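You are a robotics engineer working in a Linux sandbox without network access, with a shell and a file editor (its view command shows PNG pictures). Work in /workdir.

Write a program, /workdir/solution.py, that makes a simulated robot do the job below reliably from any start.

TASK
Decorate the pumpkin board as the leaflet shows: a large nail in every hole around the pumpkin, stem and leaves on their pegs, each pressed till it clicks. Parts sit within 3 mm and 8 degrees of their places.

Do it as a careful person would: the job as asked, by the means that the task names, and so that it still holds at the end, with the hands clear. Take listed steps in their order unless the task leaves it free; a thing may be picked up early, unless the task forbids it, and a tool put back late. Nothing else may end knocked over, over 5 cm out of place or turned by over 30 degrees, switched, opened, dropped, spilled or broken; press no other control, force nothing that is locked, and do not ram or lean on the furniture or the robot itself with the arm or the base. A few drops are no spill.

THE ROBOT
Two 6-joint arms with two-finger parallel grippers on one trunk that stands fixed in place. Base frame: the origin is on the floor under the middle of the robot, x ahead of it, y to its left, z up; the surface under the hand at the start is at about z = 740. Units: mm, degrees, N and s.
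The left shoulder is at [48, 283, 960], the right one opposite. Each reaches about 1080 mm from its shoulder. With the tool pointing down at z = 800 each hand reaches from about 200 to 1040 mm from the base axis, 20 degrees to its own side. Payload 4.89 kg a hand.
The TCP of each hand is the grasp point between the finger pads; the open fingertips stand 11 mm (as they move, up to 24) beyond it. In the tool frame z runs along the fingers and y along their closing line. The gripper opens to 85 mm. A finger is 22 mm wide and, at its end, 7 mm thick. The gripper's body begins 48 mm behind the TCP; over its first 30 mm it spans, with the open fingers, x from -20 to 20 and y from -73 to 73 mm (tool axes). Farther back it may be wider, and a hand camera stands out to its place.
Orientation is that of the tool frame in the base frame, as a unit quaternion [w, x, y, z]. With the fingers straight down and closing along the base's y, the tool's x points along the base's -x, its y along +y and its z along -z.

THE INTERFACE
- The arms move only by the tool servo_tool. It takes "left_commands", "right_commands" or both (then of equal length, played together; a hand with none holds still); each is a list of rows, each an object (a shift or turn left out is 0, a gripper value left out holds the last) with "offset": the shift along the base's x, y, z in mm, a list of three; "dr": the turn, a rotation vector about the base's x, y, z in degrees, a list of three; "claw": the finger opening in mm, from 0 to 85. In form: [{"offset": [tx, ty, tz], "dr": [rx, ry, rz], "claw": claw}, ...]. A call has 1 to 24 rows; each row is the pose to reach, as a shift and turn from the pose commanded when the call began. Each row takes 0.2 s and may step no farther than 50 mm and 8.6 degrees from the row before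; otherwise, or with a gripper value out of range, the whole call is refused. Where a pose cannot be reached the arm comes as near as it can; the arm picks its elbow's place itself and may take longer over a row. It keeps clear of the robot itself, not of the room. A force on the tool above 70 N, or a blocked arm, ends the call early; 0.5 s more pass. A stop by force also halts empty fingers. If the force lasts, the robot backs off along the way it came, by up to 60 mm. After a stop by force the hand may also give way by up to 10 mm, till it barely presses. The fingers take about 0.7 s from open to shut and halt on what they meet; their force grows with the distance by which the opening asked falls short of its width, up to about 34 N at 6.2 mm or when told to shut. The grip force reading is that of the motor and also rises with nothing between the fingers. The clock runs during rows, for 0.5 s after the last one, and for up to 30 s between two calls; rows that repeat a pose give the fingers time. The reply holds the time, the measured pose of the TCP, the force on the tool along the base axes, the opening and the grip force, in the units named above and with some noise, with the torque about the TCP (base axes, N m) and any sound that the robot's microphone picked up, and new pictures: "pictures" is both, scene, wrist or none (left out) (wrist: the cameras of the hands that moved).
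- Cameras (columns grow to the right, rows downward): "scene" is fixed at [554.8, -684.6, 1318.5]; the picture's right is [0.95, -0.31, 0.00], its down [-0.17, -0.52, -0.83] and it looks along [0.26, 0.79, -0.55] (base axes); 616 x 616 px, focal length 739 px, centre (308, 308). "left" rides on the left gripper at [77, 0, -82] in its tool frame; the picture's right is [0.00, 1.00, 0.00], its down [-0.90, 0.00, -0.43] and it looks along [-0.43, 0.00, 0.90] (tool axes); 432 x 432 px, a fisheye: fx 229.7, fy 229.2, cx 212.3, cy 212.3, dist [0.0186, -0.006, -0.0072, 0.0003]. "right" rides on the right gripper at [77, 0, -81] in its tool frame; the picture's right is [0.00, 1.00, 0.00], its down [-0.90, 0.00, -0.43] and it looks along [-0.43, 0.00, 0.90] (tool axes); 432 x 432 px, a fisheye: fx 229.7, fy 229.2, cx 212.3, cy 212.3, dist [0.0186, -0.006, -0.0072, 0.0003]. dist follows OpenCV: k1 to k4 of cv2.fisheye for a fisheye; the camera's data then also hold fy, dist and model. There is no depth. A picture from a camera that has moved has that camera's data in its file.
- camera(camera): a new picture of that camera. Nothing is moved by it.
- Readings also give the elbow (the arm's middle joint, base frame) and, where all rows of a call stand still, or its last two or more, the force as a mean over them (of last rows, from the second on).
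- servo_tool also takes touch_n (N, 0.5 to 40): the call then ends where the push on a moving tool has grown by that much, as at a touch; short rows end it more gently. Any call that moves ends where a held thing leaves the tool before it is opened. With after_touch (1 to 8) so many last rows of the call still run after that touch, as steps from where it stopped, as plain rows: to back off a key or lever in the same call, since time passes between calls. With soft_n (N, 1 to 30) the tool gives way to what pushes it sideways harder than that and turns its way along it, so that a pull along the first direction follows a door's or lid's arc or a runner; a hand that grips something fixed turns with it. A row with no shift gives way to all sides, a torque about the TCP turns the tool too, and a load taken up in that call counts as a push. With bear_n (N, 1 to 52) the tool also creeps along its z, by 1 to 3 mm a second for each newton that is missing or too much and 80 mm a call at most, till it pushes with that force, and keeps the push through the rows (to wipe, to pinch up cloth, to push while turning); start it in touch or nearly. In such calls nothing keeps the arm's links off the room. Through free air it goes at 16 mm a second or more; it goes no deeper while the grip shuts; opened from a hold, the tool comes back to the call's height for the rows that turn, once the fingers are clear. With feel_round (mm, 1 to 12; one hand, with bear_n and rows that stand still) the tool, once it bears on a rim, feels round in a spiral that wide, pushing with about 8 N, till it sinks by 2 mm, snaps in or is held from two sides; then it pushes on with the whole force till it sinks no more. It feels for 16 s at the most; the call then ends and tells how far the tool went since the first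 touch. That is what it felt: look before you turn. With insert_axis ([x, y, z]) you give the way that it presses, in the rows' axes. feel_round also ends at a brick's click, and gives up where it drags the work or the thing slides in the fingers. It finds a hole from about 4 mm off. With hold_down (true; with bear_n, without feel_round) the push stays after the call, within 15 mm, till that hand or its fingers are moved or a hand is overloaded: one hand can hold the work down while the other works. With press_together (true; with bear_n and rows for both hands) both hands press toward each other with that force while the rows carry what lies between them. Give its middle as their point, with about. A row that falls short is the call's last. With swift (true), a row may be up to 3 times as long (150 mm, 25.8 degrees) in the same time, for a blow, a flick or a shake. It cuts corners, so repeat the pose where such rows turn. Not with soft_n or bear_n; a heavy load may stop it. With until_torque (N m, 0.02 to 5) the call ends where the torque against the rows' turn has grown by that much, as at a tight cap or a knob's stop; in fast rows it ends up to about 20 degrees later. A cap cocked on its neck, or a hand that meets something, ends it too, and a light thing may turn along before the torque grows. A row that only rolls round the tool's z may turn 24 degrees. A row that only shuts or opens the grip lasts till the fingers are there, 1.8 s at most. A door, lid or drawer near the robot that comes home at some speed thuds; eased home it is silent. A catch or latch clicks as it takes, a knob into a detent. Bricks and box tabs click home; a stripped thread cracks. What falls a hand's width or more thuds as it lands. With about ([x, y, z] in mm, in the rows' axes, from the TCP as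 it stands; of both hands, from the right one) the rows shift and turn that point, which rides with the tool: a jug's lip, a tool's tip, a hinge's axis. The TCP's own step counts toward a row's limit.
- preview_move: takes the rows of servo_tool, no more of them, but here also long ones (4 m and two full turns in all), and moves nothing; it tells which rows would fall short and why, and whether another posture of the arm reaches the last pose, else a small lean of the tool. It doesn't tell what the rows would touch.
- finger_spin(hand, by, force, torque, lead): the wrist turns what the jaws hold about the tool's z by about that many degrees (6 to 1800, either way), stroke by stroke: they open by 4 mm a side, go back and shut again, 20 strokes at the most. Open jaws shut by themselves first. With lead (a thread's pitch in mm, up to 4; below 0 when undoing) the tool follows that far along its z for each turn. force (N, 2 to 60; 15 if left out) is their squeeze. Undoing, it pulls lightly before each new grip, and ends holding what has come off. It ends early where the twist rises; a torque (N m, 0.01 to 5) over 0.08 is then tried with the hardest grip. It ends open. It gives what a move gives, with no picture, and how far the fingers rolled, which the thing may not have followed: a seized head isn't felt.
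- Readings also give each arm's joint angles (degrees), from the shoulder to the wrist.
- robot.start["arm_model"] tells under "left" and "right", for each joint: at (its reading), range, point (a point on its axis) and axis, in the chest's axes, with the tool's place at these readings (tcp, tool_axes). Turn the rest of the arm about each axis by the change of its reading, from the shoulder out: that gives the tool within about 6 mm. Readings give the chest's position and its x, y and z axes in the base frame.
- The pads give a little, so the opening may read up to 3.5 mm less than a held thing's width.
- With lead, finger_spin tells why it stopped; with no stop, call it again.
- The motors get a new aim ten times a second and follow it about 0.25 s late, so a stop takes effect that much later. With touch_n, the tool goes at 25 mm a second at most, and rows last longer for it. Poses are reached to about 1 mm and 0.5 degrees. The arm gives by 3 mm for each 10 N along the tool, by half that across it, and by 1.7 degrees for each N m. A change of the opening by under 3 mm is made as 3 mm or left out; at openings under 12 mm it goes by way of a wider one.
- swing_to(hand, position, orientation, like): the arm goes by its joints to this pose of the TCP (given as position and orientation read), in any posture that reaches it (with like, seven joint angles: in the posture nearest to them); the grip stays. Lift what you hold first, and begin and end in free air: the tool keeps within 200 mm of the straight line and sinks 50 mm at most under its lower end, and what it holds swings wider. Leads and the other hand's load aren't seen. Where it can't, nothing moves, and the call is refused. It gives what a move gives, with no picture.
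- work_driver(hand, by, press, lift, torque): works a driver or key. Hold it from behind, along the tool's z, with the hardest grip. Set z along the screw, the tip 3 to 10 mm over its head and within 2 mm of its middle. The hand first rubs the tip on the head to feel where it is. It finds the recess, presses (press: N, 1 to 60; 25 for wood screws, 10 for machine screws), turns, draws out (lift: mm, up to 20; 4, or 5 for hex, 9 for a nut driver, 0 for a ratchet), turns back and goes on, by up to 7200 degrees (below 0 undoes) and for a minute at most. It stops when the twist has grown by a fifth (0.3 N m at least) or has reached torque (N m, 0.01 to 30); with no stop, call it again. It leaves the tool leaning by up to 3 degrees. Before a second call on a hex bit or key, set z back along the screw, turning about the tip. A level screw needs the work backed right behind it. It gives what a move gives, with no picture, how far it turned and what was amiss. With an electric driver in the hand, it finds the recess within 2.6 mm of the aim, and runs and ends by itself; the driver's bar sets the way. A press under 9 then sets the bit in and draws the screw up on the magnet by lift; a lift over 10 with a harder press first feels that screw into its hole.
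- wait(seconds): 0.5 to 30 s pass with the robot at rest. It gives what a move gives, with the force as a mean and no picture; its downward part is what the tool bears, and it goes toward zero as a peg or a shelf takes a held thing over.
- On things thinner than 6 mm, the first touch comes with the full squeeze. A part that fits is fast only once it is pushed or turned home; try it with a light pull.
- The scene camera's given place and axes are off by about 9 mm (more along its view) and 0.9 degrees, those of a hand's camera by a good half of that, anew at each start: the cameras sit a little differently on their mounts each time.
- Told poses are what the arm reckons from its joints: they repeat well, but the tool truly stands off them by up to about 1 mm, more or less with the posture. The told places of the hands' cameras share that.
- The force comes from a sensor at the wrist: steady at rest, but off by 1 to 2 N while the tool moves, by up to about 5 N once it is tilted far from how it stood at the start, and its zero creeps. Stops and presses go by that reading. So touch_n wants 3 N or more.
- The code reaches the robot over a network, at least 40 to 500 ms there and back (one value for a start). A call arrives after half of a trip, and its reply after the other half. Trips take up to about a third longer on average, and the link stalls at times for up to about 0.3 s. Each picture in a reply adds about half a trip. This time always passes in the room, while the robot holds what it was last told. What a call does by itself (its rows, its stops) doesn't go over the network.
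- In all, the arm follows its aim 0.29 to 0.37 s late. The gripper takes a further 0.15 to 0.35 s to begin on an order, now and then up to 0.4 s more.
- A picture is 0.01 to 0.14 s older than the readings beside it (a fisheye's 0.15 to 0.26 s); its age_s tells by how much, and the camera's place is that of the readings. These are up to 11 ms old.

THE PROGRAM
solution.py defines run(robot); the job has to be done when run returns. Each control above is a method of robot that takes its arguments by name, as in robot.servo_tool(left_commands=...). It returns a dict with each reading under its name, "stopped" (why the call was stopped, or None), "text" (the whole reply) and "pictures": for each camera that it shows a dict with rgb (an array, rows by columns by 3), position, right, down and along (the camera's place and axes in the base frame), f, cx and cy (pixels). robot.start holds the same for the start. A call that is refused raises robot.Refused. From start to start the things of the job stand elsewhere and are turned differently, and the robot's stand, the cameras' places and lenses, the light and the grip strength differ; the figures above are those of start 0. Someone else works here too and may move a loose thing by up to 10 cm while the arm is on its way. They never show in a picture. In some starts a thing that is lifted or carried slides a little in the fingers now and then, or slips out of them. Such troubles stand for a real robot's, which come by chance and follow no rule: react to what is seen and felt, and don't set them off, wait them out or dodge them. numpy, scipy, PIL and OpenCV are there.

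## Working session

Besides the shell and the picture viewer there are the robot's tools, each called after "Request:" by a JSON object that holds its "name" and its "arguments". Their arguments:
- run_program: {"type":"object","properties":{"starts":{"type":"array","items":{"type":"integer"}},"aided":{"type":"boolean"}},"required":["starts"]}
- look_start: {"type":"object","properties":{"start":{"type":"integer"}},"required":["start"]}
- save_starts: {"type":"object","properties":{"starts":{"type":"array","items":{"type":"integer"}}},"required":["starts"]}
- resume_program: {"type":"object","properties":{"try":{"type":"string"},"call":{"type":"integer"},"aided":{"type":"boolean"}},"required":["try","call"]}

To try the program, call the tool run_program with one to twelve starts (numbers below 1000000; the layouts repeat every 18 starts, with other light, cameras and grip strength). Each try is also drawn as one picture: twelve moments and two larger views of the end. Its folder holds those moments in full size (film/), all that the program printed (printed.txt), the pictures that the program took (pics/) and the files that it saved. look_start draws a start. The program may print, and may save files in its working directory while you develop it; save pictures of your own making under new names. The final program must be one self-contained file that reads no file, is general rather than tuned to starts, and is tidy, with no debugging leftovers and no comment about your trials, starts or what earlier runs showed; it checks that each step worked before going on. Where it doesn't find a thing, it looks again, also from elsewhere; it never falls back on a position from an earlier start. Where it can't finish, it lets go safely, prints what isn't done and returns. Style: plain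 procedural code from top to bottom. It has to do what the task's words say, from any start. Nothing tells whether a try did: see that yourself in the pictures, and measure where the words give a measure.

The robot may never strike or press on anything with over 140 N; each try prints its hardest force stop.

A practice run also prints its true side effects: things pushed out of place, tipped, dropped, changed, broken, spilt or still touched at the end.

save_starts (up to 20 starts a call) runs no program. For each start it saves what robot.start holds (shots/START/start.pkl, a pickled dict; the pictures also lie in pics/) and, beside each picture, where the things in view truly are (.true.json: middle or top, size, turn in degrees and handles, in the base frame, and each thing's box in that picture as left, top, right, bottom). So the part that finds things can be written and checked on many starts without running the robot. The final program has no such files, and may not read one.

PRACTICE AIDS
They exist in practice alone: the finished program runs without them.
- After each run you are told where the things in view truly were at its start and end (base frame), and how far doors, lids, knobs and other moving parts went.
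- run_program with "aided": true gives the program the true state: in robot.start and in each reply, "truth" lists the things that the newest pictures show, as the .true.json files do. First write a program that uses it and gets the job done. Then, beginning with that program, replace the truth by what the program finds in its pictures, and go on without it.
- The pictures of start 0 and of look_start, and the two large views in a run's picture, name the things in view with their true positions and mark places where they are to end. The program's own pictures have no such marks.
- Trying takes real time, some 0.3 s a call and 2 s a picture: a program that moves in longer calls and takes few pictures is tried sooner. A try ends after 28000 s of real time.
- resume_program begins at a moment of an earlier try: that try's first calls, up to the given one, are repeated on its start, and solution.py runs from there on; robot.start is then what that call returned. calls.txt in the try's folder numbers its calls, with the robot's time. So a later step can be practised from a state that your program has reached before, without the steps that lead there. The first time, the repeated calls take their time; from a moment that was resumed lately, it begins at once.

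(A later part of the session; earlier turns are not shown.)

```bash
cd /workdir; cat src/50_things.py
```

```text
# ---------------------------------------------------------------- finding the parts and the nails

def part_outline(name):
    """The part's outline, anticlockwise, about its hole and in the axes that it has on the board."""
    if name == 'stem':
        return STEM_CORNERS - PEGS[name]
    base, tip = LEAF_ENDS[name] - PEGS[name]
    spine = np.linspace(base, tip, len(LEAF_HALF_WIDTHS))
    across = LEAF_HALF_WIDTHS[:, None] * along(heading_of(tip - base) + 90)
    return np.r_[spine - across, (spine + across)[-2:0:-1]]


def part_likeness(name, hue):
    red, yellow = hue[..., 0], hue[..., 1]
    if name == 'yellow leaf':
        return np.clip((yellow - 0.55) / 0.2, 0, 1) * (red > 0.08) * (red < 0.5)
    if name == 'green leaf':
        return np.clip((yellow - 0.12) / 0.15, 0, 1) * (red < 0.03)
    return np.clip((red + yellow - 0.1) / 0.12, 0, 1) * (red > 0.4 * yellow) * (red < 0.6)


def find_part(name, pics, points):
    """The part as a dict of its pose and the height that it lies on, or None."""
    flat = supports()
    support = lookup(flat, points)
    hue, _ = hue_mosaic(pics, points, support + PART_THICK)
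    blocks = np.zeros(CELLS, np.float32)
    for pose in S['blocks']:
        paint(blocks, placed(pose, BLOCK), 1, 4)
    likeness = part_likeness(name, hue) * ((lookup(blocks, points) == 0) | (name != 'stem'))
    allowed = lookup(S['foreign'], points) == 0
    outline = part_outline(name)
    for _ in range(3):
        pose, score = match_outline(likeness, allowed, points, outline, np.arange(0, 360, 8.0))
        if score < 0.45:
            return None
        foot = float(lookup(flat, placed(pose, outline.mean(0))))
        near = sorted(pics, key=lambda pic: -view_weight(pic, at_height(pose, S['table'][pic['hand']])))[:3]
        fits = [fit_outline(near, outline, start, foot, PART_THICK, 3) for start in part_starts(name, pose)]
        fitted, agreement = max(fits, key=lambda fit: fit[1])
        if agreement > 0.45:
            return dict(name=name, pose=fitted, foot=foot, standing=False, score=1.0, lead=1.0)
        allowed &= np.linalg.norm(points - placed(pose, outline.mean(0)), axis=-1) > 20
    return None


def part_starts(name, pose):
    """The pose itself and, since a leaf looks much the same both ways round, its reverse."""
    middle = part_outline(name).mean(0)
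    reverse = np.r_[placed(pose, 2 * middle), pose[2] + 180]
    return [pose] if name == 'stem' else [pose, reverse]


def surface_kinds():
    """Labels each cell by the even ground that a lying nail would show against; 0 where there is none."""
    kinds = (grown(S['others'], 2) < 12).astype(np.uint8)
    kinds[:, :int(S['front'] - CORNER[0]) + 25] = 0
    board = S['board']
    for pose, outline, kind in [(board, BOARD_HALF * SQUARE, 2)] + [(pose, BLOCK, 4) for pose in S['blocks']]:
        paint(kinds, placed(pose, outline), 0, 2 if kind == 2 else 1)
        paint(kinds, placed(pose, outline - 3 * np.sign(outline)), kind)
    for y in PLANK_LINES:
        paint(kinds, placed(board, SQUARE * [BOARD_HALF, 1] + [0, y]), 0)
    paint(kinds, placed(board, PUMPKIN + 1.2 * PUMPKIN_NORMALS), 0)
    paint(kinds, placed(board, PUMPKIN - 2.2 * PUMPKIN_NORMALS), 3)
    for hole in HOLES:
        paint(kinds, placed(board, hole + 3.8 * along(np.arange(0, 360, 30))), 0)
    for name, peg in PEGS.items():
        paint(kinds, placed(board, peg + part_outline(name)), 0, 5)
    for part in S['loose']:
        if part['name'] in PEGS:
            paint(kinds, placed(part['pose'], part_outline(part['name'])), 0, 2)
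    return kinds


def relief(pics, points, step, kinds, flat):
    """Fine light and dark marks at the points (x, y, height over the table), and where they are seen."""
    total, weight = np.zeros(points.shape[:2], np.float32), np.zeros(points.shape[:2], np.float32)
    for pic in pics:
        table = S['table'][pic['hand']]
        near = np.abs(points[..., :2] - pic['place'][:2]).max(-1) < 1.1 * (pic['place'][2] - table)
        if not near.any():
            continue
        window = ndimage.find_objects(near.astype(int))[0]
        spots = points[window] + table * UP
        sight = (pic['place'] - spots) / (pic['place'][2] - spots[..., 2:])
        rise = points[window][..., 2:]
        kind = lookup(kinds, spots)
        ground = lookup(flat, spots)
        usable = visible(pic, spots) & (lookup(kinds, spots - sight * (rise - ground[..., None])) == kind)
        usable &= lookup(flat, spots + sight * np.maximum(BOARD_THICK + 1.5 - rise, 0)) <= ground
        warmth = hue_at(pic, spots).sum(-1)
        usable &= (warmth < 0.3) | (kind == 4)
        level = np.where(kind == 4, -warmth, np.log(np.maximum(sample(pic, spots, 'grey', cv2.INTER_CUBIC), 0) + 25))
        marks = np.zeros_like(level)
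        for value in np.unique(kind[kind > 0]):
            mask = (usable & (kind == value)).astype(np.float32)
            around, share = (cv2.GaussianBlur(a, (0, 0), 6 / step) for a in (level * mask, mask))
            marks += mask * (level - around / (share + 1e-6))
        w = view_weight(pic, spots) * usable * (kind > 0)
        total[window] += w * marks
        weight[window] += w
    return total / np.maximum(weight, 0.03), (weight > 0.015).astype(np.float32)


def shifted(image, step, s, t=0.0):
    """The image as it is s mm along its rows and t mm down its columns from each pixel."""
    shift = np.array([[1, 0, -s / step], [0, 1, -t / step]], np.float32)
    return cv2.warpAffine(image, shift, image.shape[::-1])


def ridges(marks, step, length):
    """How much brighter than both its sides a streak of this length along the rows is."""
    line = cv2.GaussianBlur(marks, (0, 0), sigmaX=0.3 * length / step, sigmaY=0.5 / step)
    return line - np.maximum(shifted(line, step, 0, 3.2), shifted(line, step, 0, -3.2))


def shank_strength(marks, step):
    """How well a streak of a nail's length, and no longer, lies along the rows about each pixel."""
    ridge = ridges(marks, step, 9)
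    pieces = np.array([shifted(ridge, step, s) for s in (-11, -4, 4, 11)])
    beyond = np.maximum(shifted(ridge, step, -28), 0) + np.maximum(shifted(ridge, step, 28), 0)
    return 0.5 * (pieces.min(0) + pieces.mean(0)) - 0.35 * beyond


PATCH = grid(np.zeros(2), 40, 0.5)[60:-60]


def nail_looks():
    """A lying nail's shank, head, cast shadow and halo over PATCH, for light from all round."""
    def drawn(outline, blur):
        image = np.zeros(PATCH.shape[:2], np.float32)
        corners = (outline - [HEAD_BACK, 0] - PATCH[0, 0]) * 8 - 0.5
        large = cv2.fillPoly(cv2.resize(image, None, fx=4, fy=4), [np.round(corners + 2).astype(np.int32)], 1)
        return cv2.GaussianBlur(cv2.resize(large, image.shape[::-1], interpolation=cv2.INTER_AREA), (0, 0), 2 * blur)

    shank = np.array([(0, -1.3), (NAIL_LENGTH - 3, -1.3), (NAIL_LENGTH, 0), (NAIL_LENGTH - 3, 1.3), (0, 1.3)])
    heights = HEAD_RADIUS - shank[:, :1] * np.tan(np.radians(NAIL_SLOPE))
    rim = HEAD_RADIUS * along(np.arange(0, 360, 20.0))
    body, head = drawn(shank, 0.6), drawn(SQUARE * [0.8, 5.2], 0.6)
    aside = 1 - np.clip(body + head, 0, 1)
    halo = -(drawn(shank * [1, 2], 2.5) * np.linspace(1.3, 0, PATCH.shape[1]) + drawn(rim, 2.5)) * aside
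    looks = []
    for light in [length * along(bearing) for length in (0.5, 1.0) for bearing in range(0, 360, 30)]:
        disc = (HEAD_RADIUS + rim[:, :1]) * light + rim * [0, 1] + np.sign(rim[:, :1] * light[0]) * [0.7, 0]
        cast = np.maximum(drawn(shank * [1, 1.3] + heights * light, 1.0), drawn(disc, 1.0))
        looks.append([body, head, -cast * aside, halo])
    return np.array(looks, np.float32)


NAIL_LOOKS = nail_looks()
SHANK_HEIGHTS = np.clip(3.4 - PATCH[..., 0] * np.tan(np.radians(NAIL_SLOPE)), 1.2, HEAD_RADIUS)


def nail_patch(pics, pose, foot, ground, height):
    """The marks about a nail's pose and on its level, and where they are seen."""
    points = placed(pose, PATCH)
    marks, seen = relief(pics, at_height(points, foot + height), 0.5, *ground)
    level = lookup(ground[1], points) == foot
    return marks * level, seen * level


def straighten(marks, pose):
    """Moves the pose onto the streak that the patch shows."""
    s, t = np.arange(-15, 15.1, 3.0), np.arange(-3, 3.1, 0.5)
    ridge = np.maximum(ridges(marks, 0.5, 5), 0)[np.ix_(20 + (2 * t).astype(int), 80 + (2 * s).astype(int))]
    share = np.maximum(ridge - 0.5 * ridge.max(0), 0) + 1e-9
    slope, offset = np.polyfit(s, t @ share / share.sum(0), 1, w=np.sqrt(ridge.max(0) + 1e-3))
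    return np.r_[placed(pose, [0, offset]), pose[2] + np.degrees(np.arctan(slope))]


def head_strength(marks, seen):
    """For each column of the patch, how clearly a head's rim lies across the middle row."""
    line = cv2.GaussianBlur(marks, (0, 0), 1.1)
    bar = seen * (line - np.maximum(shifted(line, 0.5, 2.8), shifted(line, 0.5, -2.8)))
    arms = np.array([bar[rows].sum(0) / (seen[rows].sum(0) + 1) for rows in (np.s_[11:16], np.s_[25:30])])
    return np.clip(0.5 * (arms.min(0) + arms.mean(0)), 0, 0.1)


def slide_to_head(marks, seen, heads, pose):
    """Moves the pose along the streak to where a nail, rather than endless stripes, best explains the patch."""
    shifts, shares = np.arange(-16, 17, 2), []
    for shift in shifts:
        window = np.s_[:, 16 + shift:PATCH.shape[1] - 24 + shift]
        w, looks = seen[window], NAIL_LOOKS[..., 16:-24]
        data, model = (w * (a - (w * a).sum(-1, keepdims=True) / (w.sum(-1, keepdims=True) + 1e-6))
                       for a in (np.clip(marks[window], -0.3, 0.3), looks))
        data, model = data.ravel(), model.reshape(len(looks), 4, -1)
        overlap = model @ data
        amounts = np.linalg.solve(model @ model.transpose(0, 2, 1) + np.diag([0.5, 4, 2, 20]), overlap[..., None])[..., 0]
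        explained = (amounts * overlap).sum(1) * (amounts[:, 2] + amounts[:, 3] > 0)
        shares.append(explained.max() / (data @ data + 0.012 ** 2 * len(data)) + 3 * heads[39 + shift:46 + shift].max())
    k = int(np.clip(np.argmax(shares), 1, len(shifts) - 2))
    a, b, c = shares[k - 1:k + 2]
    shift = shifts[k] / 2 + np.clip(0.5 * (a - c) / min(a - 2 * b + c, -1e-9), -1, 1)
    return np.r_[placed(pose, [shift, 0]), pose[2]], max(shares)


def fit_lying_nail(pics, pose, foot, ground):
    """Refines a nail's pose, finds which end is the head, and tells how sure it is of the nail and of that end."""
    def patch_at(at, height):
        return nail_patch(pics, at, foot, ground, height)

    pose = straighten(patch_at(pose, 3.4)[0], pose)
    heads, reverse = head_strength(*patch_at(pose, 8.0)), pose + [0, 0, 180]
    fits = [slide_to_head(*patch_at(start, SHANK_HEIGHTS), ends, start) for start, ends in ((pose, heads), (reverse, heads[::-1]))]
    pose = max(fits, key=lambda fit: fit[1])[0]
    pose = straighten(patch_at(pose, SHANK_HEIGHTS)[0], pose)
    marks, seen = patch_at(pose, SHANK_HEIGHTS)
    pose, share = slide_to_head(marks, seen, head_strength(*patch_at(pose, 8.0)), pose)
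    strength = shank_strength(marks, 0.5)[19:22, 76:85].max()
    flanked = min(seen[14:18, 46:90].mean(), seen[23:27, 46:90].mean())
    lead = abs(fits[0][1] - fits[1][1])
    plainness = min(strength / 0.08, 1) * min(0.5 + 2 * lead, 1) if foot else min(0.4 + strength / 0.08, 1)
    score = share * plainness * min(0.3 + 1.5 * flanked, 1)
    return dict(name='nail', pose=pose, foot=foot, standing=False, score=score, lead=lead)


def turned_views(images, points, headings):
    """For each heading, the pose of a frame that has it along its rows, and the images in that frame."""
    step, size = points[0, 1, 0] - points[0, 0, 0], int(np.hypot(*points.shape[:2]))
    middle = (points[0, 0] + points[-1, -1]) / 2
    for heading in headings:
        frame = np.r_[placed(np.r_[middle, heading], np.full(2, -step * size / 2)), heading]
        back = np.c_[along(heading), along(heading + 90), (frame[:2] - points[0, 0]) / step]
        yield frame, [cv2.warpAffine(image, back, (size, size), flags=cv2.INTER_LINEAR | cv2.WARP_INVERSE_MAP) for image in images]


def nails_by_streaks(pics, points, ground):
    """Nails that show as light streaks on even ground."""
    marks = relief(pics, at_height(points, lookup(ground[1], points) + 3.4), 1.0, *ground)[0]
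    peaks = []
    for frame, (turned,) in turned_views([marks], points, np.arange(0, 180, 6.0)):
        score = shank_strength(turned, 1.0)
        for row, column in np.argwhere((score == cv2.dilate(score, np.ones((7, 21)))) & (score > 0.012)):
            peaks.append((score[row, column], np.r_[placed(frame, [column, row]), frame[2]]))
    nails, tried = [], []
    for _, pose in sorted(peaks, key=lambda peak: -peak[0]):
        if len(tried) < 100 and not any(same_streak(pose, other) for other in tried):
            tried.append(pose)
            near = sorted(pics, key=lambda pic: -view_weight(pic, at_height(pose, S['table'][pic['hand']])))
            nails.append(fit_lying_nail(near[:8], pose, float(lookup(ground[1], pose)), ground))
    return nails


def edge_field(pics, points, height, kinds):
    """The edges over the board's plain parts, as cosine and sine of twice their normal's heading, and where they are seen."""
    total, weight = 0, 0
    for pic in pics:
        spots = at_height(points, board_top(pic['hand']) + height)
        behind = spots + (spots - pic['place']) * height / (pic['place'][2] - spots[..., 2:])
        level = np.log(np.maximum(sample(pic, spots, 'grey', cv2.INTER_CUBIC), 0) + 25)
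        down, right = np.gradient(cv2.GaussianBlur(level, (0, 0), 0.7), 0.5)
        w = view_weight(pic, spots) * np.isin(lookup(kinds, behind), (2, 3))
        total += w * (right + 1j * down) ** 2 / (right ** 2 + down ** 2 + G0 ** 2)
        weight += w
    field = total / np.maximum(weight, 0.03)
    return np.dstack([field.real, field.imag, np.minimum(weight / 0.03, 1)]).astype(np.float32)

G0=0.04
def nails_by_edges(pics, points, kinds):
    """Nails on the board's white, where they are no lighter than the ground and only their edges show."""
    def mean_over(field, normal, length, width):
        box = cv2.blur(field, (2 * length + 1, 2 * width + 1))
        return box[..., :2] @ along(2 * normal).astype(np.float32) / np.maximum(box[..., 2], 0.6)

    white = points[lookup(kinds, points) == 2]
    if len(white) < 400:
        return []
    points = np.stack(np.meshgrid(*(np.arange(low - 5, high + 5, 0.5) for low, high in zip(white.min(0), white.max(0)))), -1)
    fields = [edge_field(pics, points, height, kinds) for height in (3.4, 7.0)]
    nails = []
    for frame, (low, high) in turned_views(fields, points, np.arange(0, 180, 4.0)):
        sides, rims = mean_over(low, frame[2] + 90, 15, 1), mean_over(high, frame[2], 3, 2)
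        pieces = np.array([shifted(sides, 0.5, s, t) for s in (-9, 9) for t in (-1.4, 1.4)])
        beyond = np.maximum(sum(shifted(sides, 0.5, s, t) for s in (-30, 30) for t in (-1.4, 1.4)), 0)
        shank = 0.5 * (pieces.min(0) + pieces.mean(0)) - 0.15 * beyond
        heads = np.array([shifted(rims, 0.5, s, -3.7) + shifted(rims, 0.5, s, 3.7) for s in (-HEAD_BACK, HEAD_BACK)]) / 2
        score = shank + 0.6 * np.clip(heads.max(0), -0.2, shank)
        for row, column in np.argwhere((score == cv2.dilate(score, np.ones((15, 41)))) & (score > 0.2)):
            ends = heads[:, row, column]
            pose = np.r_[placed(frame, [column / 2, row / 2]), frame[2] + 180 * ends.argmax()]
            if (lookup(kinds, placed(pose, np.linspace((-19, 0), (19, 0), 20))) == 2).mean() > 0.2:
                nails.append(dict(name='nail', pose=pose, foot=BOARD_THICK, standing=False, score=score[row, column], lead=np.ptp(ends),info=f'E {shank[row,column]:.2f} {ends.max():.2f}'))
    return nails


def find_lying_nails(pics, points, least=0.25):
    """The lying nails as dicts of pose (middle, heading from head to tip), foot and score, the surest first."""
    ground = surface_kinds(), supports(1)
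    nails = nails_by_streaks(pics, points, ground) + nails_by_edges(pics, points, ground[0])
    nails = sorted((nail for nail in nails if nail['score'] > least), key=lambda nail: -nail['score'])
    kept = []
    for nail in nails:
        if not any(same_nail(nail['pose'], other['pose']) for other in kept):
            kept.append(nail)
    return kept


def same_streak(a, b):
    gap = placed(np.r_[0, 0, -b[2]], a[:2] - b[:2])
    return abs(gap[0]) < 26 and abs(gap[1]) < 4 or np.linalg.norm(gap) < 8


def same_nail(a, b):
    return same_streak(a, b) or np.linalg.norm(placed(a, [-HEAD_BACK, 0]) - placed(b, [-HEAD_BACK, 0])) < 7


def find_standing_nails(pics):
    """Nails that stand in a block: their heads hide the wood in every view."""
    nails = []
    r = np.linalg.norm(grid(np.zeros(2), 9, 0.5), axis=-1)
    disc, ring = ((mask / mask.sum()).astype(np.float32) for mask in (r < HEAD_RADIUS - 0.5, (r > 6.5) & (r < 9)))
    for pose in S['blocks']:
        local = grid(np.zeros(2), 76, 0.5)[76:-76]
        points = placed(pose, local)
        total, weight = np.zeros(local.shape[:2]), np.zeros(local.shape[:2])
        for pic in pics:
            top = board_top(pic['hand'])
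            spots = at_height(points, top + NAIL_STANDS)
            behind = pic['place'] + (spots - pic['place']) * (pic['place'][2] - top) / (pic['place'][2] - spots[..., 2:])
            inside = np.abs(placed(np.r_[0, 0, -pose[2]], behind[..., :2] - pose[:2])) < BLOCK[2] - 2
            w = view_weight(pic, spots) * inside.all(-1)
            total += w * np.clip(hue_at(pic, spots).sum(-1) / 0.18 - 0.7, 0, 1)
            weight += w
        wood = np.where(weight > 0.01, total / (weight + 1e-9), 1).astype(np.float32)
        score = cv2.filter2D(wood, -1, ring) - cv2.filter2D(wood, -1, disc)
        for row, column in np.argwhere((score == ndimage.maximum_filter(score, 25)) & (score > 0.55)):
            nails.append(dict(name='nail', pose=np.r_[points[row, column], 0], foot=BOARD_THICK, standing=True,
                              score=score[row, column], lead=1.0))
    return nails
```

```bash
cd /workdir; cat src/60_plan.py src/65_grips.py
```

```text
# ---------------------------------------------------------------- reach, room and ways
# A hand's pose is (x, y, z, yaw, tilt), with the TCP's place.

ARM_BASE = np.array([60.0, 420.0, 960.0])
UPPER_ARM, FOREARM, ARM_OFFSET, WRIST_LINK, WRIST_TO_TCP = 425.0, 392.2, 134.0, 100.0, 241.8
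BALL = np.array([(0, 0, -1)] + [(*(r * along(a)), z) for r, z in ((0.7, -0.7), (1, 0)) for a in range(0, 360, 45)])
NO_LOAD = np.zeros((0, 3))
CRUISE = 52.0


def pose_for(point, spot, yaw, tilt):
    """The pose that brings a point of the tool's frame to a spot."""
    return np.r_[spot - attitude(yaw, tilt) @ point, yaw, tilt]


def moved(pose, shift):
    return pose + np.r_[shift, 0, 0]


def raised(pose, height):
    return moved(pose, height * UP)


def carried(poses, points):
    """Points of the tool's frame in the base frame."""
    return poses[..., None, :3] + points @ np.swapaxes(attitude(poses[..., 3], poses[..., 4]), -1, -2)


def posture(hand, poses):
    """The arm's stretch, heading and wrist roll at each pose, and points along its wrist and forearm."""
    base = ARM_BASE * [1, SIDE[hand], 1]
    axes = attitude(poses[:, 3], poses[:, 4])
    x, z = axes[..., 0], axes[..., 2]
    wrist = poses[:, :3] - WRIST_TO_TCP * z - base
    lean = np.degrees(np.arcsin(np.minimum(ARM_OFFSET / np.hypot(*wrist.T[:2]), 1)))
    heading = heading_of(wrist.T) + SIDE[hand] * lean
    ahead, aside = at_height(along(heading), 0), at_height(along(heading + 90), 0)
    link = np.cross(z, aside)
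    link /= np.linalg.norm(link, axis=1, keepdims=True)
    knuckle = wrist - WRIST_LINK * link
    out, up = (knuckle * ahead).sum(1), knuckle[:, 2]
    span = np.hypot(out, up)
    roll = np.degrees(np.arctan2((x * np.cross(link, z)).sum(1), -(x * link).sum(1)))
    rise = np.arctan2(up, out) + np.arccos(np.minimum((UPPER_ARM ** 2 + span ** 2 - FOREARM ** 2) / (2 * UPPER_ARM * span), 1))
    elbow = UPPER_ARM * (np.cos(rise)[:, None] * ahead + np.sin(rise)[:, None] * UP)
    end = knuckle + SIDE[hand] * ARM_OFFSET * aside
    bones = ((wrist + 90 * z, wrist - 20 * z, 4), (wrist, knuckle - 20 * link, 4), (knuckle, end, 5), (end, elbow, 9))
    return span, heading, roll, base + np.concatenate([np.linspace(a, b, n, axis=1) for a, b, n in bones], 1)


def strain(hand, poses):
    """How near each pose is to the arm's limits: 0 well inside, infinite out of reach."""
    span, _, roll, _ = posture(hand, poses)
    cost = (np.maximum(span - 740, 0) / 45) ** 2 + np.maximum(np.abs(roll) - 155, 0) / 15
    return np.where((span < 809) & (span > 220) & (np.abs(roll) < 172), cost, np.inf)


def skin(box, spacing):
    """Points all over a box's faces."""
    lines = [np.linspace(a, b, int(np.ceil(abs(b - a) / spacing)) + 1) for a, b in np.reshape(box, (3, 2))]
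    points = np.stack(np.meshgrid(*lines, indexing='ij'), -1)
    outer = np.ones(points.shape[:3], bool)
    outer[1:-1, 1:-1, 1:-1] = False
    return points[outer]


@lru_cache(None)
def hand_points(opening):
    """Points on the finger ends, and on the rest of the hand with its camera."""
    boxes = finger_boxes(opening)
    ends = [skin(box, 4) for box in boxes[0::4] + boxes[1::4]]
    boxes = boxes[2::4] + boxes[3::4] + [(-20, 20, -40, 40, -70, -48), (55, 99, -22, 22, -104, -60),
                                         (40, 77, -15, 15, -140, -100), (-62, -40, -20, 20, -125, -78)]
    barrel = [(*(radius * along(a)), z) for z, radius in ((-64, 38), (-80, 40), (-100, 43), (-120, 45), (-140, 45))
              for a in range(0, 360, 15)]
    return np.concatenate(ends), np.concatenate([skin(box, 10) for box in boxes] + [barrel])


def shapes_of(thing):
    """A loose thing as outlines, each with its height over the table."""
    if thing['name'] != 'nail':
        return [(placed(thing['pose'], part_outline(thing['name'])), thing['foot'] + PART_THICK)]
    if thing['standing']:
        return [(placed(thing['pose'], HEAD_RADIUS * SQUARE), thing['foot'] + NAIL_STANDS)]
    boxes = ((0, NAIL_LENGTH / 2, 1, 4.0), (-6, 13, 1, 5.4), (-12, 7, 1, 7.0), (-HEAD_BACK, 1, HEAD_RADIUS, 2 * HEAD_RADIUS))
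    return [(placed(thing['pose'], SQUARE * [length, width] + [x, 0]), thing['foot'] + top) for x, length, width, top in boxes]


def obstacles(hand, without=None, foot=0.0):
    """Height maps of all that is in a hand's way, widened for its finger ends, its body and its arm."""
    shapes = [shape for thing in S['loose'] if thing is not without and thing['score'] > SURE for shape in shapes_of(thing)]
    for name, peg in PEGS.items():
        outline, height = (part_outline(name), PART_THICK) if name in S['set'] else (PEG_HALF * SQUARE, PEG_TALL)
        shapes.append((placed(S['board'], peg + outline), BOARD_THICK + height))
    shapes += [(placed(S['board'], hole + HEAD_RADIUS * SQUARE), BOARD_THICK + NAIL_STANDS + 2)
               for k, hole in enumerate(HOLES) if k in S['set']]
    shapes += [(S['pose'][other][:2] + 120 * along(np.arange(0, 360, 30)), WALL) for other in HANDS if other != hand]
    heights = supports()
    for outline, height in sorted(shapes, key=lambda shape: shape[1]):
        paint(heights, outline, float(height))
    heights = np.maximum(heights, S['others'])
    heights[heights > foot + 0.5] += 1.5
    body = grown(heights, 5)
    return dict(tight=grown(heights, 1), roomy=grown(heights, 3), body=body, arm=cv2.dilate(body, np.ones((25, 25))))


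def is_clear(hand, poses, opening, room, gap=0.0, load=NO_LOAD, fit='roomy'):
    """At which of the poses the arm, the hand and its load stay the gap above everything."""
    ends, body = hand_points(round(opening))
    clear = np.ones(len(poses), bool)
    for points, layer, margin in ((np.r_[ends, load], fit, 0), (body, 'body', 2), (None, 'arm', 8)):
        if clear.any():
            if points is None:
                spots = (posture(hand, poses[clear])[3][:, :, None] + 45 * BALL).reshape(clear.sum(), -1, 3)
            else:
                spots = carried(poses[clear], points)
            clear[clear] = (spots[..., 2] - S['table'][hand] - lookup(room[layer], spots) >= gap + margin).all(1)
    return clear


def unwound(hand, pose):
    """The same pose, with its yaw counted within the wrist's range."""
    heading = posture(hand, pose[None])[1][0]
    return np.r_[pose[:3], heading + wrap(pose[3] - heading), pose[4]]


def between(start, goal, pivot=0.0, step=40.0):
    """Rows from one pose to another; seen from above, a point pivot mm behind the TCP goes straight."""
    def back(poses):
        return pivot * attitude(poses[..., 3], poses[..., 4])[..., :2, 2]

    swing = np.hypot(*(goal - start)[3:])
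    length = np.linalg.norm((goal - start)[:3] - np.r_[back(goal) - back(start), 0]) + pivot * np.radians(swing)
    shares = np.linspace(0, 1, int(max(length / step, swing / 7.2)) + 2)[1:, None]
    poses = start + shares * (goal - start)
    poses[:, :2] += back(poses) - back(start) - shares * (back(goal) - back(start))
    return poses


def route(hand, start, goal, opening, room, load=NO_LOAD):
    """Rows of a clear way between two poses in free air, or None."""
    start, goal = unwound(hand, start), unwound(hand, goal)
    middle = (start + goal) / 2
    hub = np.r_[640, 0.5 * middle[1] + 60 * SIDE[hand], max(middle[2], S['table'][hand] + 150), middle[3], 0]
    ends = np.r_[hand_points(round(opening))[0], load]
    cruise = [raised(pose, max(S['table'][hand] + CRUISE - carried(pose, ends)[:, 2].min(), 0)) for pose in (start, goal)]
    ways = [cruise, []] if np.linalg.norm((goal - start)[:2]) > 130 else [[]]
    for height in (20, 45, 80):
        level = max(start[2], goal[2]) + height - 20
        ways += [[raised(middle, height)], [raised(start, height), raised(goal, height)],
                 [raised(start, level - start[2]), raised(goal, level - goal[2])]]
    ways += [[hub], [raised(start, 25), hub, raised(goal, 25)], [raised(start, 70), raised(hub, 60), raised(goal, 70)]]
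    for way in ways:
        corners = [start, *way, goal]
        for pivot in (0.0, WRIST_TO_TCP):
            fine = np.concatenate([between(a, b, pivot, 12.0) for a, b in zip(corners, corners[1:])])
            roll = posture(hand, fine)[2]
            if (np.isfinite(strain(hand, fine)).all() and (np.abs(np.diff(roll)) < 90).all()
                    and is_clear(hand, fine, opening, room, 5.0, load).all()):
                legs = [between(a, b, pivot) for a, b in zip(corners, corners[1:])]
                return np.concatenate([np.r_[leg, leg[-1:]] for leg in legs])
    return None


# ---------------------------------------------------------------- choosing grips and places

CAMERA = np.array([77.0, 0.0, -82.0])
HELD_HEAD = np.array([-7.3, 0.0, 20.6])
PICK_TILT = 50.0
SET_TILT = PICK_TILT - 90 + NAIL_SLOPE
NAIL_AXIS = attitude(0, SET_TILT).T @ -UP
HELD_TIP = HELD_HEAD + NAIL_LENGTH * NAIL_AXIS
PART_GRIPS = {'stem': (('sides', (0, 8), 90, 24.8), ('ends', (-9, 14), 0, 54.0)),
              'yellow leaf': (('sides', (-7, 1.2), -10.5, 34.0), ('ends', (-14.7, 3.5), 78.6, 63.5)),
              'green leaf': (('sides', (7, 1.6), 13.2, 34.0), ('ends', (14.2, 3.3), 103.2, 63.5))}
TILTS = (0, 10, -10, 20, -20, 30, -30, 40, 50)


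def pad_point(width, tilt, height):
    """The middle of the pads at this height over their lowest corner."""
    s, c = np.sin(np.radians(abs(tilt))), np.cos(np.radians(tilt))
    inward = min(11, height / (2 * s + 1e-9))
    return np.array([np.sign(tilt) * (inward - 11), 0, fingertip(width) - (height - inward * s) / c])


def grips_for(thing):
    """The ways to take a thing: each brings a point of the tool to a spot of the thing."""
    def grip(kind, point, spot, yaw, tilt, width, opening, cost):
        return dict(kind=kind, point=point, spot=np.array(spot), yaw=yaw, tilt=tilt, width=width, opening=opening, cost=cost)

    if thing['name'] != 'nail':
        return [grip(kind, pad_point(width, tilt, 4.5), (*spot, 6), yaw + flip, tilt, width, width + spare,
                     abs(tilt - 10) / 20 + (spare < 10) + 3 * (kind == 'ends'))
                for kind, spot, yaw, width in PART_GRIPS[thing['name']]
                for flip in (0, 180) for tilt in TILTS for spare in (7, 13)]
    if thing['standing']:
        return [grip('head', HELD_HEAD, (0, 0, NAIL_STANDS - 1), yaw, SET_TILT, 10.4, 20, 0) for yaw in range(0, 360, 15)]
    grips = [grip('head', HELD_HEAD, (-HEAD_BACK, 0, HEAD_RADIUS), 180, PICK_TILT, 10.4, opening, cost)
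             for opening, cost in ((20, 0), (16, 1))]
    for flip, tilt in [(flip, tilt) for flip in (0, 180) for tilt in TILTS]:
        price = abs(tilt - 5) / 20
        grips += [grip('shank', pad_point(3, tilt, 3.0 - 0.1 * x), (x, 0, 3.5 - 0.1 * x), flip + skew, tilt, 2.5,
                       12 + 0.45 * abs(skew), price + abs(skew) / 15 + abs(x + 3) / 8)
                  for x in (-3, 4, 11) for skew in (0, 15, -15, 30, -30)]
        grips += [grip('faces', np.array([x, 0, fingertip(1) + 1.9]), (-HEAD_BACK, 0, HEAD_RADIUS), 90 + flip + skew, tilt,
                       1.0, 12, 1.5 + price + abs(skew) / 12 + (x / 9) ** 2)
                  for x in (0, 5, -5, 8, -8, 11, -11) for skew in (0, 10, -10, 20, -20)]
    return grips


def grip_pose(hand, thing, grip):
    spot = np.r_[placed(thing['pose'], grip['spot'][:2]), S['table'][hand] + thing['foot'] + grip['spot'][2]]
    return pose_for(grip['point'], spot, thing['pose'][2] + grip['yaw'], grip['tilt'])


def load_of(hand, thing, grip):
    """Points on the underside of the held thing, in the tool's frame."""
    if grip['kind'] == 'head':
        return np.linspace(HELD_HEAD, HELD_TIP, 10)
    outline = np.linspace((-20, 0), (20, 0), 10) if thing['name'] == 'nail' else edge_points(part_outline(thing['name']), 4)[0]
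    pose = grip_pose(hand, thing, grip)
    return (at_height(placed(thing['pose'], outline), S['table'][hand] + thing['foot']) - pose[:3]) @ attitude(*pose[3:])


def hover(hand, pose, opening, room, load=NO_LOAD, least=30):
    """The lowest pose over this one from which the hand can move off sideways, or None."""
    poses = np.array([raised(pose, least + more) for more in (0, 12, 28, 60)])
    good = np.isfinite(strain(hand, poses)) & is_clear(hand, poses, opening, room, 6.0, load)
    return poses[good.argmax()] if good.any() else None


def can_grip(hand, thing, grip, room, fit):
    pose = grip_pose(hand, thing, grip)
    return (np.isfinite(strain(hand, pose[None])[0])
            and all(is_clear(hand, pose[None], opening, room, fit=fit)[0] for opening in (grip['opening'], grip['width']))
            and hover(hand, pose, grip['opening'], room, load_of(hand, thing, grip)) is not None)


def on_board(name):
    """The part as it is to lie."""
    return dict(name=name, pose=np.r_[placed(S['board'], PEGS[name]), S['board'][2]], foot=BOARD_THICK)


def nail_pose(hand, spot, height, yaw, tip=HELD_TIP, tilt=SET_TILT):
    """The pose that holds the nail upright, its tip at this height over a spot of the board."""
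    return pose_for(tip, np.r_[spot, board_top(hand) + height], yaw, tilt)


def setting_yaws(hand, hole, room):
    """The yaws at which the hand can set a nail into the hole and see it do so, the best first."""
    spot, middle = placed(S['board'], HOLES[hole]), placed(S['board'], PUMPKIN_MIDDLE)
    others = placed(S['board'], HOLES[[k for k in range(len(HOLES)) if k in S['set']]]) - spot
    options = []
    for yaw in range(-180, 180, 10):
        poses = np.array([nail_pose(hand, spot, -14, yaw), nail_pose(hand, spot, 25, yaw),
                          nail_pose(hand, middle - 20 * along(yaw), -3, yaw)])
        seen = placed(np.r_[0, 0, -yaw], others)
        hidden = ((np.abs(seen[:, 1]) < 12) & (np.abs(seen[:, 0] + 20) < 50)).any()
        cost = strain(hand, poses).max() + abs(posture(hand, poses)[2][0]) / 40 + 3 * hidden
        if cost < 20 and is_clear(hand, poses, 20, room, 1.0).all():
            options.append((cost, yaw))
    return [yaw for _, yaw in sorted(options)]


def leads_home(hand, thing, grip, goal, room):
    """Whether the hand can set the thing into its place without another grip."""
    if thing['name'] != 'nail':
        return can_grip(hand, on_board(goal), grip, room, 'tight')
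    if ('yaws', goal) not in room:
        room['yaws', goal] = setting_yaws(hand, goal, room)
    return grip['kind'] == 'head' and len(room['yaws', goal]) > 0


def grip_key(hand, grip):
    return hand, grip['kind'], grip['yaw'], grip['tilt']


def best_grip(thing, goal, rooms, direct):
    """The cheapest way to take a thing, as (cost, hand, grip, direct), or None."""
    grips = [grip for grip in grips_for(thing) if not direct or grip['kind'] in ('head', 'sides')]
    options = []
    for hand in rooms:
        poses = np.array([grip_pose(hand, thing, grip) for grip in grips])
        costs = strain(hand, raised(poses, 30))
        if direct and thing['name'] != 'nail':
            costs += strain(hand, np.array([raised(grip_pose(hand, on_board(goal), grip), 30) for grip in grips]))
        for cost, grip in zip(costs, grips):
            cost += grip['cost'] + (hand != S['active']) + 4 * thing['failed'].count(grip_key(hand, grip))
            options += [(cost + more, hand, grip, fit) for more, fit in ((0, 'roomy'), (2.5, 'tight')) if cost < np.inf]
    for cost, hand, grip, fit in sorted(options, key=lambda option: option[0]):
        if can_grip(hand, thing, grip, rooms[hand], fit) and (not direct or leads_home(hand, thing, grip, goal, rooms[hand])):
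            return cost + 7 * (not direct), hand, grip, direct
    return None


def plan_pick(thing, goal):
    """The cheaper of taking the thing straight to its place and of laying it down handier first."""
    rooms = {hand: obstacles(hand, thing, thing['foot']) for hand in HANDS}
    plan = best_grip(thing, goal, rooms, True)
    if plan and plan[0] < 7:
        return plan
    plans = [plan for plan in (plan, best_grip(thing, goal, rooms, False)) if plan]
    return min(plans, key=lambda plan: plan[0]) if plans else None


def plan_rest(hand, thing, grip, goal):
    """Where to lay the held thing so that it is easy to take again: the thing as it would lie, or None."""
    rooms = {other: obstacles(other) for other in HANDS}
    spots = cells(20).reshape(-1, 2)
    free = ndimage.distance_transform_edt(rooms[hand]['tight'][::4, ::4] == 0) * 4
    free = np.minimum(lookup(enlarge(free, 4), spots), spots[:, 0] - S['front'] - 25)
    costs = np.linalg.norm(spots - (590, 150 * SIDE[hand]), axis=1) + 5 * np.maximum(90 - free, 0)
    options = []
    for k in np.argsort(np.where(free > 45, costs, np.inf))[:min(60, (free > 45).sum())]:
        for heading in range(0, 360, 20):
            lying = dict(thing, pose=np.r_[spots[k], heading], foot=0.0, standing=False, failed=[])
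            if can_grip(hand, lying, grip, rooms[hand], 'roomy'):
                plans = [best_grip(dict(lying, pose=lying['pose'] + [0, 0, roll]), goal, rooms, True) for roll in (-15, 15)]
                if all(plans) and abs(wrap(heading)) > 25:
                    options.append((sum(plan[0] for plan in plans) + strain(hand, grip_pose(hand, lying, grip)[None])[0], lying))
        if options and min(cost for cost, _ in options) < 4:
            break
    return min(options, key=lambda option: option[0])[1] if options else None


def viewpoints(hand, spot, attitudes, room, opening, lowest=125):
    """Clear poses that bring the hand's camera close over a spot of the table, the best first."""
    shifts = [np.zeros(2)] + [r * along(a) for r in (30, 60, 100) for a in range(0, 360, 45)]
    places = np.array([(*shift, height) for shift in shifts for height in lowest + np.array([0, 15, 35, 60, 95, 145])])
    poses, costs = [], []
    for yaw, tilt, price in attitudes:
        axes = attitude(yaw, tilt)
        sight = -places @ axes
        aimed = (np.abs(np.degrees(np.arctan2(-sight[:, 0], sight[:, 2])) - 15) < 40) & (np.abs(sight[:, 1]) < 0.6 * sight[:, 2])
        tcp = np.r_[spot, S['table'][hand]] + places - axes @ CAMERA
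        poses.append(np.c_[tcp, np.tile((yaw, tilt), (len(places), 1))][aimed])
        costs.append((price + places[:, 2] + 1.2 * np.linalg.norm(places[:, :2], axis=1))[aimed])
    poses, costs = np.concatenate(poses), np.concatenate(costs)
    costs = costs + 5 * strain(hand, poses)
    for k in np.argsort(costs)[:np.isfinite(costs).sum()]:
        if is_clear(hand, poses[k][None], opening, room, 10.0)[0]:
            yield poses[k]
```

```bash
cd /workdir; cat src/70_arm.py src/75_survey.py
```

```text
# ---------------------------------------------------------------- moving the hands

def call(name, **arguments):
    reply = getattr(S['robot'], name)(**arguments)
    if 'left_position' in reply:
        S['reading'] = reply
    S['clicked'] |= 'snap' in reply['text']
    return reply


def measured(hand):
    w, x, y, z = S['reading'][hand + '_orientation']
    return np.array(S['reading'][hand + '_position'], float), Rotation.from_quat([x, y, z, w]).as_matrix()


def opening_of(hand):
    return S['reading'][hand + '_opening']


def mask_decorations(pic):
    """Masks the nails that stand in the board and the parts that are fast on it."""
    top = board_top(pic['hand'])
    solids = [(HOLES[hole] + radius * along(np.arange(0, 360, 30)), heights) for hole in set(S['set']) - set(PEGS)
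              for radius, heights in ((3, (0, NAIL_STANDS)), (7.5, (NAIL_STANDS - 2, NAIL_STANDS + 1)))]
    solids += [(PEGS[name] + part_outline(name) + 3.5 * normals_of(part_outline(name)), (0, PART_THICK + 1))
               for name in set(S['done']) & set(PEGS)]
    for outline, heights in solids:
        corners = np.concatenate([at_height(placed(S['board'], outline), top + height) for height in heights])
        cv2.fillConvexPoly(pic['clear'], hull_of(pic, corners), 0)


def look(hand):
    raw = call('camera', camera=hand)['pictures'][hand]
    pic = prepare(raw, hand, *measured(hand), opening_of(hand))
    mask_decorations(pic)
    return pic


def take_bearings(hand):
    """Goes on from where the hand is found to be."""
    position, axes = S['told'][hand] = measured(hand)
    yaw = heading_of(axes[:2, 1]) - 90
    tilt = np.degrees(np.arctan2(axes[2, 0], -axes[2, 2]))
    S['pose'][hand] = unwound(hand, np.r_[position, yaw, tilt])


def lose(hand):
    """Notes where to look for the held thing: where it came from, and first where the hand is."""
    S['search'] = [S['held']['thing']['pose'][:2], measured(hand)[0][:2]]
    S['held'] = None


def follow(hand, poses, opening=None, touch=None):
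    """Plays the poses, one to a row. Returns whether a touch ended the move; any other stop is trouble."""
    for first in range(0, len(poses), 24):
        position, axes = S['told'][hand]
        rows = [dict(offset=(pose[:3] - position).tolist(),
                     dr=Rotation.from_matrix(attitude(*pose[3:]) @ axes.T).as_rotvec(degrees=True).tolist(),
                     **({} if opening is None else {'claw': float(opening)})) for pose in poses[first:first + 24]]
        reply = call('servo_tool', **{hand + '_commands': rows}, **({} if touch is None else {'touch_n': touch}))
        last = np.array(poses[first:first + 24][-1])
        touched = 'as much as was asked' in reply['text']
        if 'left the tool' in reply['text'] and S['held']:
            lose(hand)
        if not touched and (reply['stopped'] or 'stopped in row' in reply['text'] or 'out of reach' in reply['text']):
            take_bearings(hand)
            raise RuntimeError(f'the {hand} hand was stopped on its way')
        if touched:
            last[2] = measured(hand)[0][2]
        S['pose'][hand], S['told'][hand] = last, (last[:3], attitude(*last[3:]))
        if touched:
            return True
    return False


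def glide(hand, goal, opening=None):
    """Goes straight to a pose in free air, and comes to rest there."""
    if np.degrees(Rotation.from_matrix(measured(hand)[1] @ S['told'][hand][1].T).magnitude()) > 0.9:
        take_bearings(hand)
    rows = between(unwound(hand, S['pose'][hand]), unwound(hand, goal))
    follow(hand, np.r_[rows, rows[-1:]], opening)


def travel(hand, goal, opening, room):
    """Goes to a pose by a clear way; a hand with a load keeps its grip. Returns whether there was a way."""
    load, opening = (S['held']['load'], None) if S['held'] else (NO_LOAD, opening)
    widest = max(opening or 0, opening_of(hand))
    start = S['pose'][hand]
    lifted = start if is_clear(hand, start[None], widest, room, 5.0, load)[0] else hover(hand, start, widest, room, load, 10)
    rows = None if lifted is None else route(hand, lifted, goal, widest, room, load)
    if rows is None:
        return False
    if lifted is not start:
        rise(hand, lifted[2] - start[2])
    follow(hand, rows, opening)
    return True


def lower(hand, depth, touch=3.5, step=0.6):
    """Lowers the hand by up to this depth; returns whether it met something."""
    return follow(hand, between(S['pose'][hand], raised(S['pose'][hand], -depth), step=step), touch=touch)


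def rise(hand, height, step=10.0):
    rows = between(S['pose'][hand], raised(S['pose'][hand], height), step=step)
    follow(hand, np.r_[rows, rows[-1:]])


def set_fingers(hand, opening):
    call('servo_tool', **{hand + '_commands': [{'claw': float(opening)}]})
    return opening_of(hand)


def parked(hand):
    return np.array([420, 370 * SIDE[hand], 1000, 0, 0], float)


def activate(hand):
    """Makes way for one hand by parking the other."""
    other = S['active']
    if other not in (hand, None) and not travel(other, parked(other), 50, obstacles(other)):
        high = within_reach(other, raised(S['pose'][other], max(S['table'][other] + 130 - S['pose'][other][2], 0)))
        for pose in (high, np.r_[640, 150 * SIDE[other], 950, high[3], 0], parked(other)):
            glide(other, pose)
    S['active'] = hand


# ---------------------------------------------------------------- looking over the table

HIGH_VIEWS = {'right': ((650, -50, 270, 0), (650, -280, 270, 0), (650, -480, 270, 0), (560, -520, 420, 0),
                        (700, -680, 420, 0), (760, -480, 420, 0), (720, -300, 420, 0), (850, -50, 270, 0),
                        (850, -280, 270, 0), (850, -480, 270, 0), (900, -560, 270, -90), (900, -330, 270, -140)),
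              'left': ((650, 350, 270, 0), (650, 130, 270, 0), (850, 130, 270, 0), (850, 350, 270, 0), (900, 300, 270, -140))}
RING_VIEWS = ((10, 0, 190, 0, 0), (20, 0, 105, 0, 0), (-40, 0, 120, 70, -25), (-20, 60, 120, 120, 10),
              (0, -40, 120, -70, -20), (-30, -20, 120, -110, 15))


def within_reach(hand, pose):
    """The pose, drawn back toward the robot as far as the arm needs."""
    poses = np.array([moved(pose, (-back, 0, 0)) for back in range(0, 300, 5)])
    return poses[np.argmax(strain(hand, poses) < 2)]


def look_from(hand, poses):
    """Pictures from those of the poses that can be got to, if need be higher up."""
    activate(hand)
    room, pics = obstacles(hand), []
    for pose in poses:
        for lift in (0, 40, 90):
            goal = within_reach(hand, raised(np.array(pose, float), lift))
            if is_clear(hand, goal[None], 85, room, 10.0)[0] and travel(hand, goal, 85, room):
                pics.append(look(hand))
                break
    return pics


def look_over(hand, spots, lowest, attitudes=None, opening=85):
    """Pictures from close over the spots, with the hand in one of the attitudes or turned as it suits."""
    activate(hand)
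    room, pics = obstacles(hand), []
    for spot in spots:
        handy = [(S['pose'][hand][3] + yaw, tilt, abs(yaw) / 10 + abs(tilt) / 3)
                 for yaw in range(-160, 161, 40) for tilt in (0, 25, -25)]
        poses = islice(viewpoints(hand, spot, attitudes or handy, room, opening, lowest), 5)
        if any(travel(hand, pose, opening, room) for pose in poses):
            pics.append(look(hand))
    return pics


def look_from_high():
    pics = []
    for hand in HANDS:
        activate(None)
        for x, y, height, yaw in HIGH_VIEWS[hand]:
            glide(hand, within_reach(hand, np.array([x, y, S['table'][hand] + height, yaw, 0.0])), 85)
            pics.append(look(hand))
        glide(hand, parked(hand))
        learn_table_hue(hand, [pic for pic in pics if pic['hand'] == hand])
    return pics


def calibrate(hand):
    """Views the board's rings from all sides, to learn how the hand's camera truly sits."""
    pics = []
    for spread in (1.0, 0.5):
        pics += look_from(hand, [(S['board'][0] + dx, S['board'][1] + SIDE[hand] * dy, S['table'][hand] + height,
                                  SIDE[hand] * yaw * spread, tilt) for dx, dy, height, yaw, tilt in RING_VIEWS])
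        pose = adjust_mount(hand, pics, S['board'])
        if pose is not None:
            S['board'] = pose
            S['calibrated'].append(hand)
            return pics
    raise RuntimeError(f'the {hand} camera did not make out the holes')


def follow_board(pic, fit=track_board):
    """Takes the board's pose from a close picture; returns whether the picture showed it."""
    pose = fit(pic, S['board'], [k for k in range(len(HOLES)) if k not in S['set']])
    if pose is not None:
        S['board'] = pose
    return pose is not None


def find_board(hand):
    """Looks at the board from above and finds its pose anew."""
    for dx, dy, height in ((-20, 0, 170), (-40, 40, 240), (-30, -40, 200), (0, 0, 140)):
        middle = placed(S['board'], PUMPKIN_MIDDLE)
        for pic in look_from(hand, [(middle[0] + dx, middle[1] + dy, S['table'][hand] + height, 0, 10)]):
            if follow_board(pic):
                return
            rough, score = search_board([pic], middle, 130, np.arange(0, 360, 6.0))
            if score > 0.6:
                S['board'] = rough
    raise RuntimeError('the board is not to be seen')


def add_things(pics, part_points, nail_points):
    """Adds what the pictures show to the known loose things; returns whether any of it is new and sure."""
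    news = False
    for name in set(PEGS) - set(S['set']):
        part = find_part(name, pics, part_points)
        if part:
            news |= not any(thing['name'] == name for thing in S['loose'])
            paint(S['others'], placed(part['pose'], part_outline(name)), 0, 14)
            S['loose'] = [thing for thing in S['loose'] if thing['name'] != name] + [dict(part, failed=[])]
    for nail in find_lying_nails(pics, nail_points):
        known = [thing for thing in S['loose'] if thing['name'] == 'nail' and same_nail(nail['pose'], thing['pose'])]
        if not known:
            news |= nail['score'] > SURE
            S['loose'].append(dict(nail, failed=[]))
        elif nail['score'] > known[0]['score']:
            known[0].update(nail)
    return news


def search_around(hand, spot):
    """Looks about a spot for what was moved or dropped; returns whether anything new was found."""
    pics = look_over(hand, [spot] + [spot + 75 * along(bearing) for bearing in (45, 135, 225, 315)], 160)
    return bool(pics) and add_things(pics, grid(spot, 190, 2.0), grid(spot, 160, 1.0))


def survey():
    """Maps the table and finds the board and every loose thing; each survey looks from other places."""
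    again = len(S['calibrated']) == len(HANDS)
    S['surveys'] += 1
    shift = again * 60 * along(S['surveys'] * 125)
    pics = look_from_high()
    S['board'], score = search_board(pics, np.array([760, 50]), 330, np.arange(0, 360, 6.0), 4.0)
    if score < 0.6:
        raise RuntimeError('the board is not to be seen')
    S['loose'] = []
    map_table(pics)
    for hand in HANDS:
        if hand in S['calibrated']:
            find_board(hand)
        else:
            pics += calibrate(hand)
        lanes = S['left'] + shift[1] - np.array((900, 765, 630) if hand == 'right' else (210, 350, 490))
        z = S['table'][hand] + 145
        poses = [(x + shift[0], y, z, 0, 0) for x, ys in ((600, lanes), (760, lanes[::-1]), (900, lanes)) for y in ys]
        pics += look_from(hand, poses + [(900, y - 50, z + 15, -140, 0) for y in lanes[::-1]])
        for pose, outline in again * slabs():
            points, normals = edge_points(outline, 80)
            spots = placed(pose, points + 25 * normals)
            pics += look_over(hand, spots[SIDE[hand] * (spots[:, 1] - S['board'][1]) >= 0], 125)
    map_table(pics)
    add_things(pics, cells(2), cells(1)[360:1400, 100:900])
    S['loose'] += [dict(nail, failed=[]) for nail in find_standing_nails(pics)]
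    note('SURVEY', [(t['name'][:2], t['pose'].round().tolist(), round(float(t['score']), 2)) for t in S['loose']])
```

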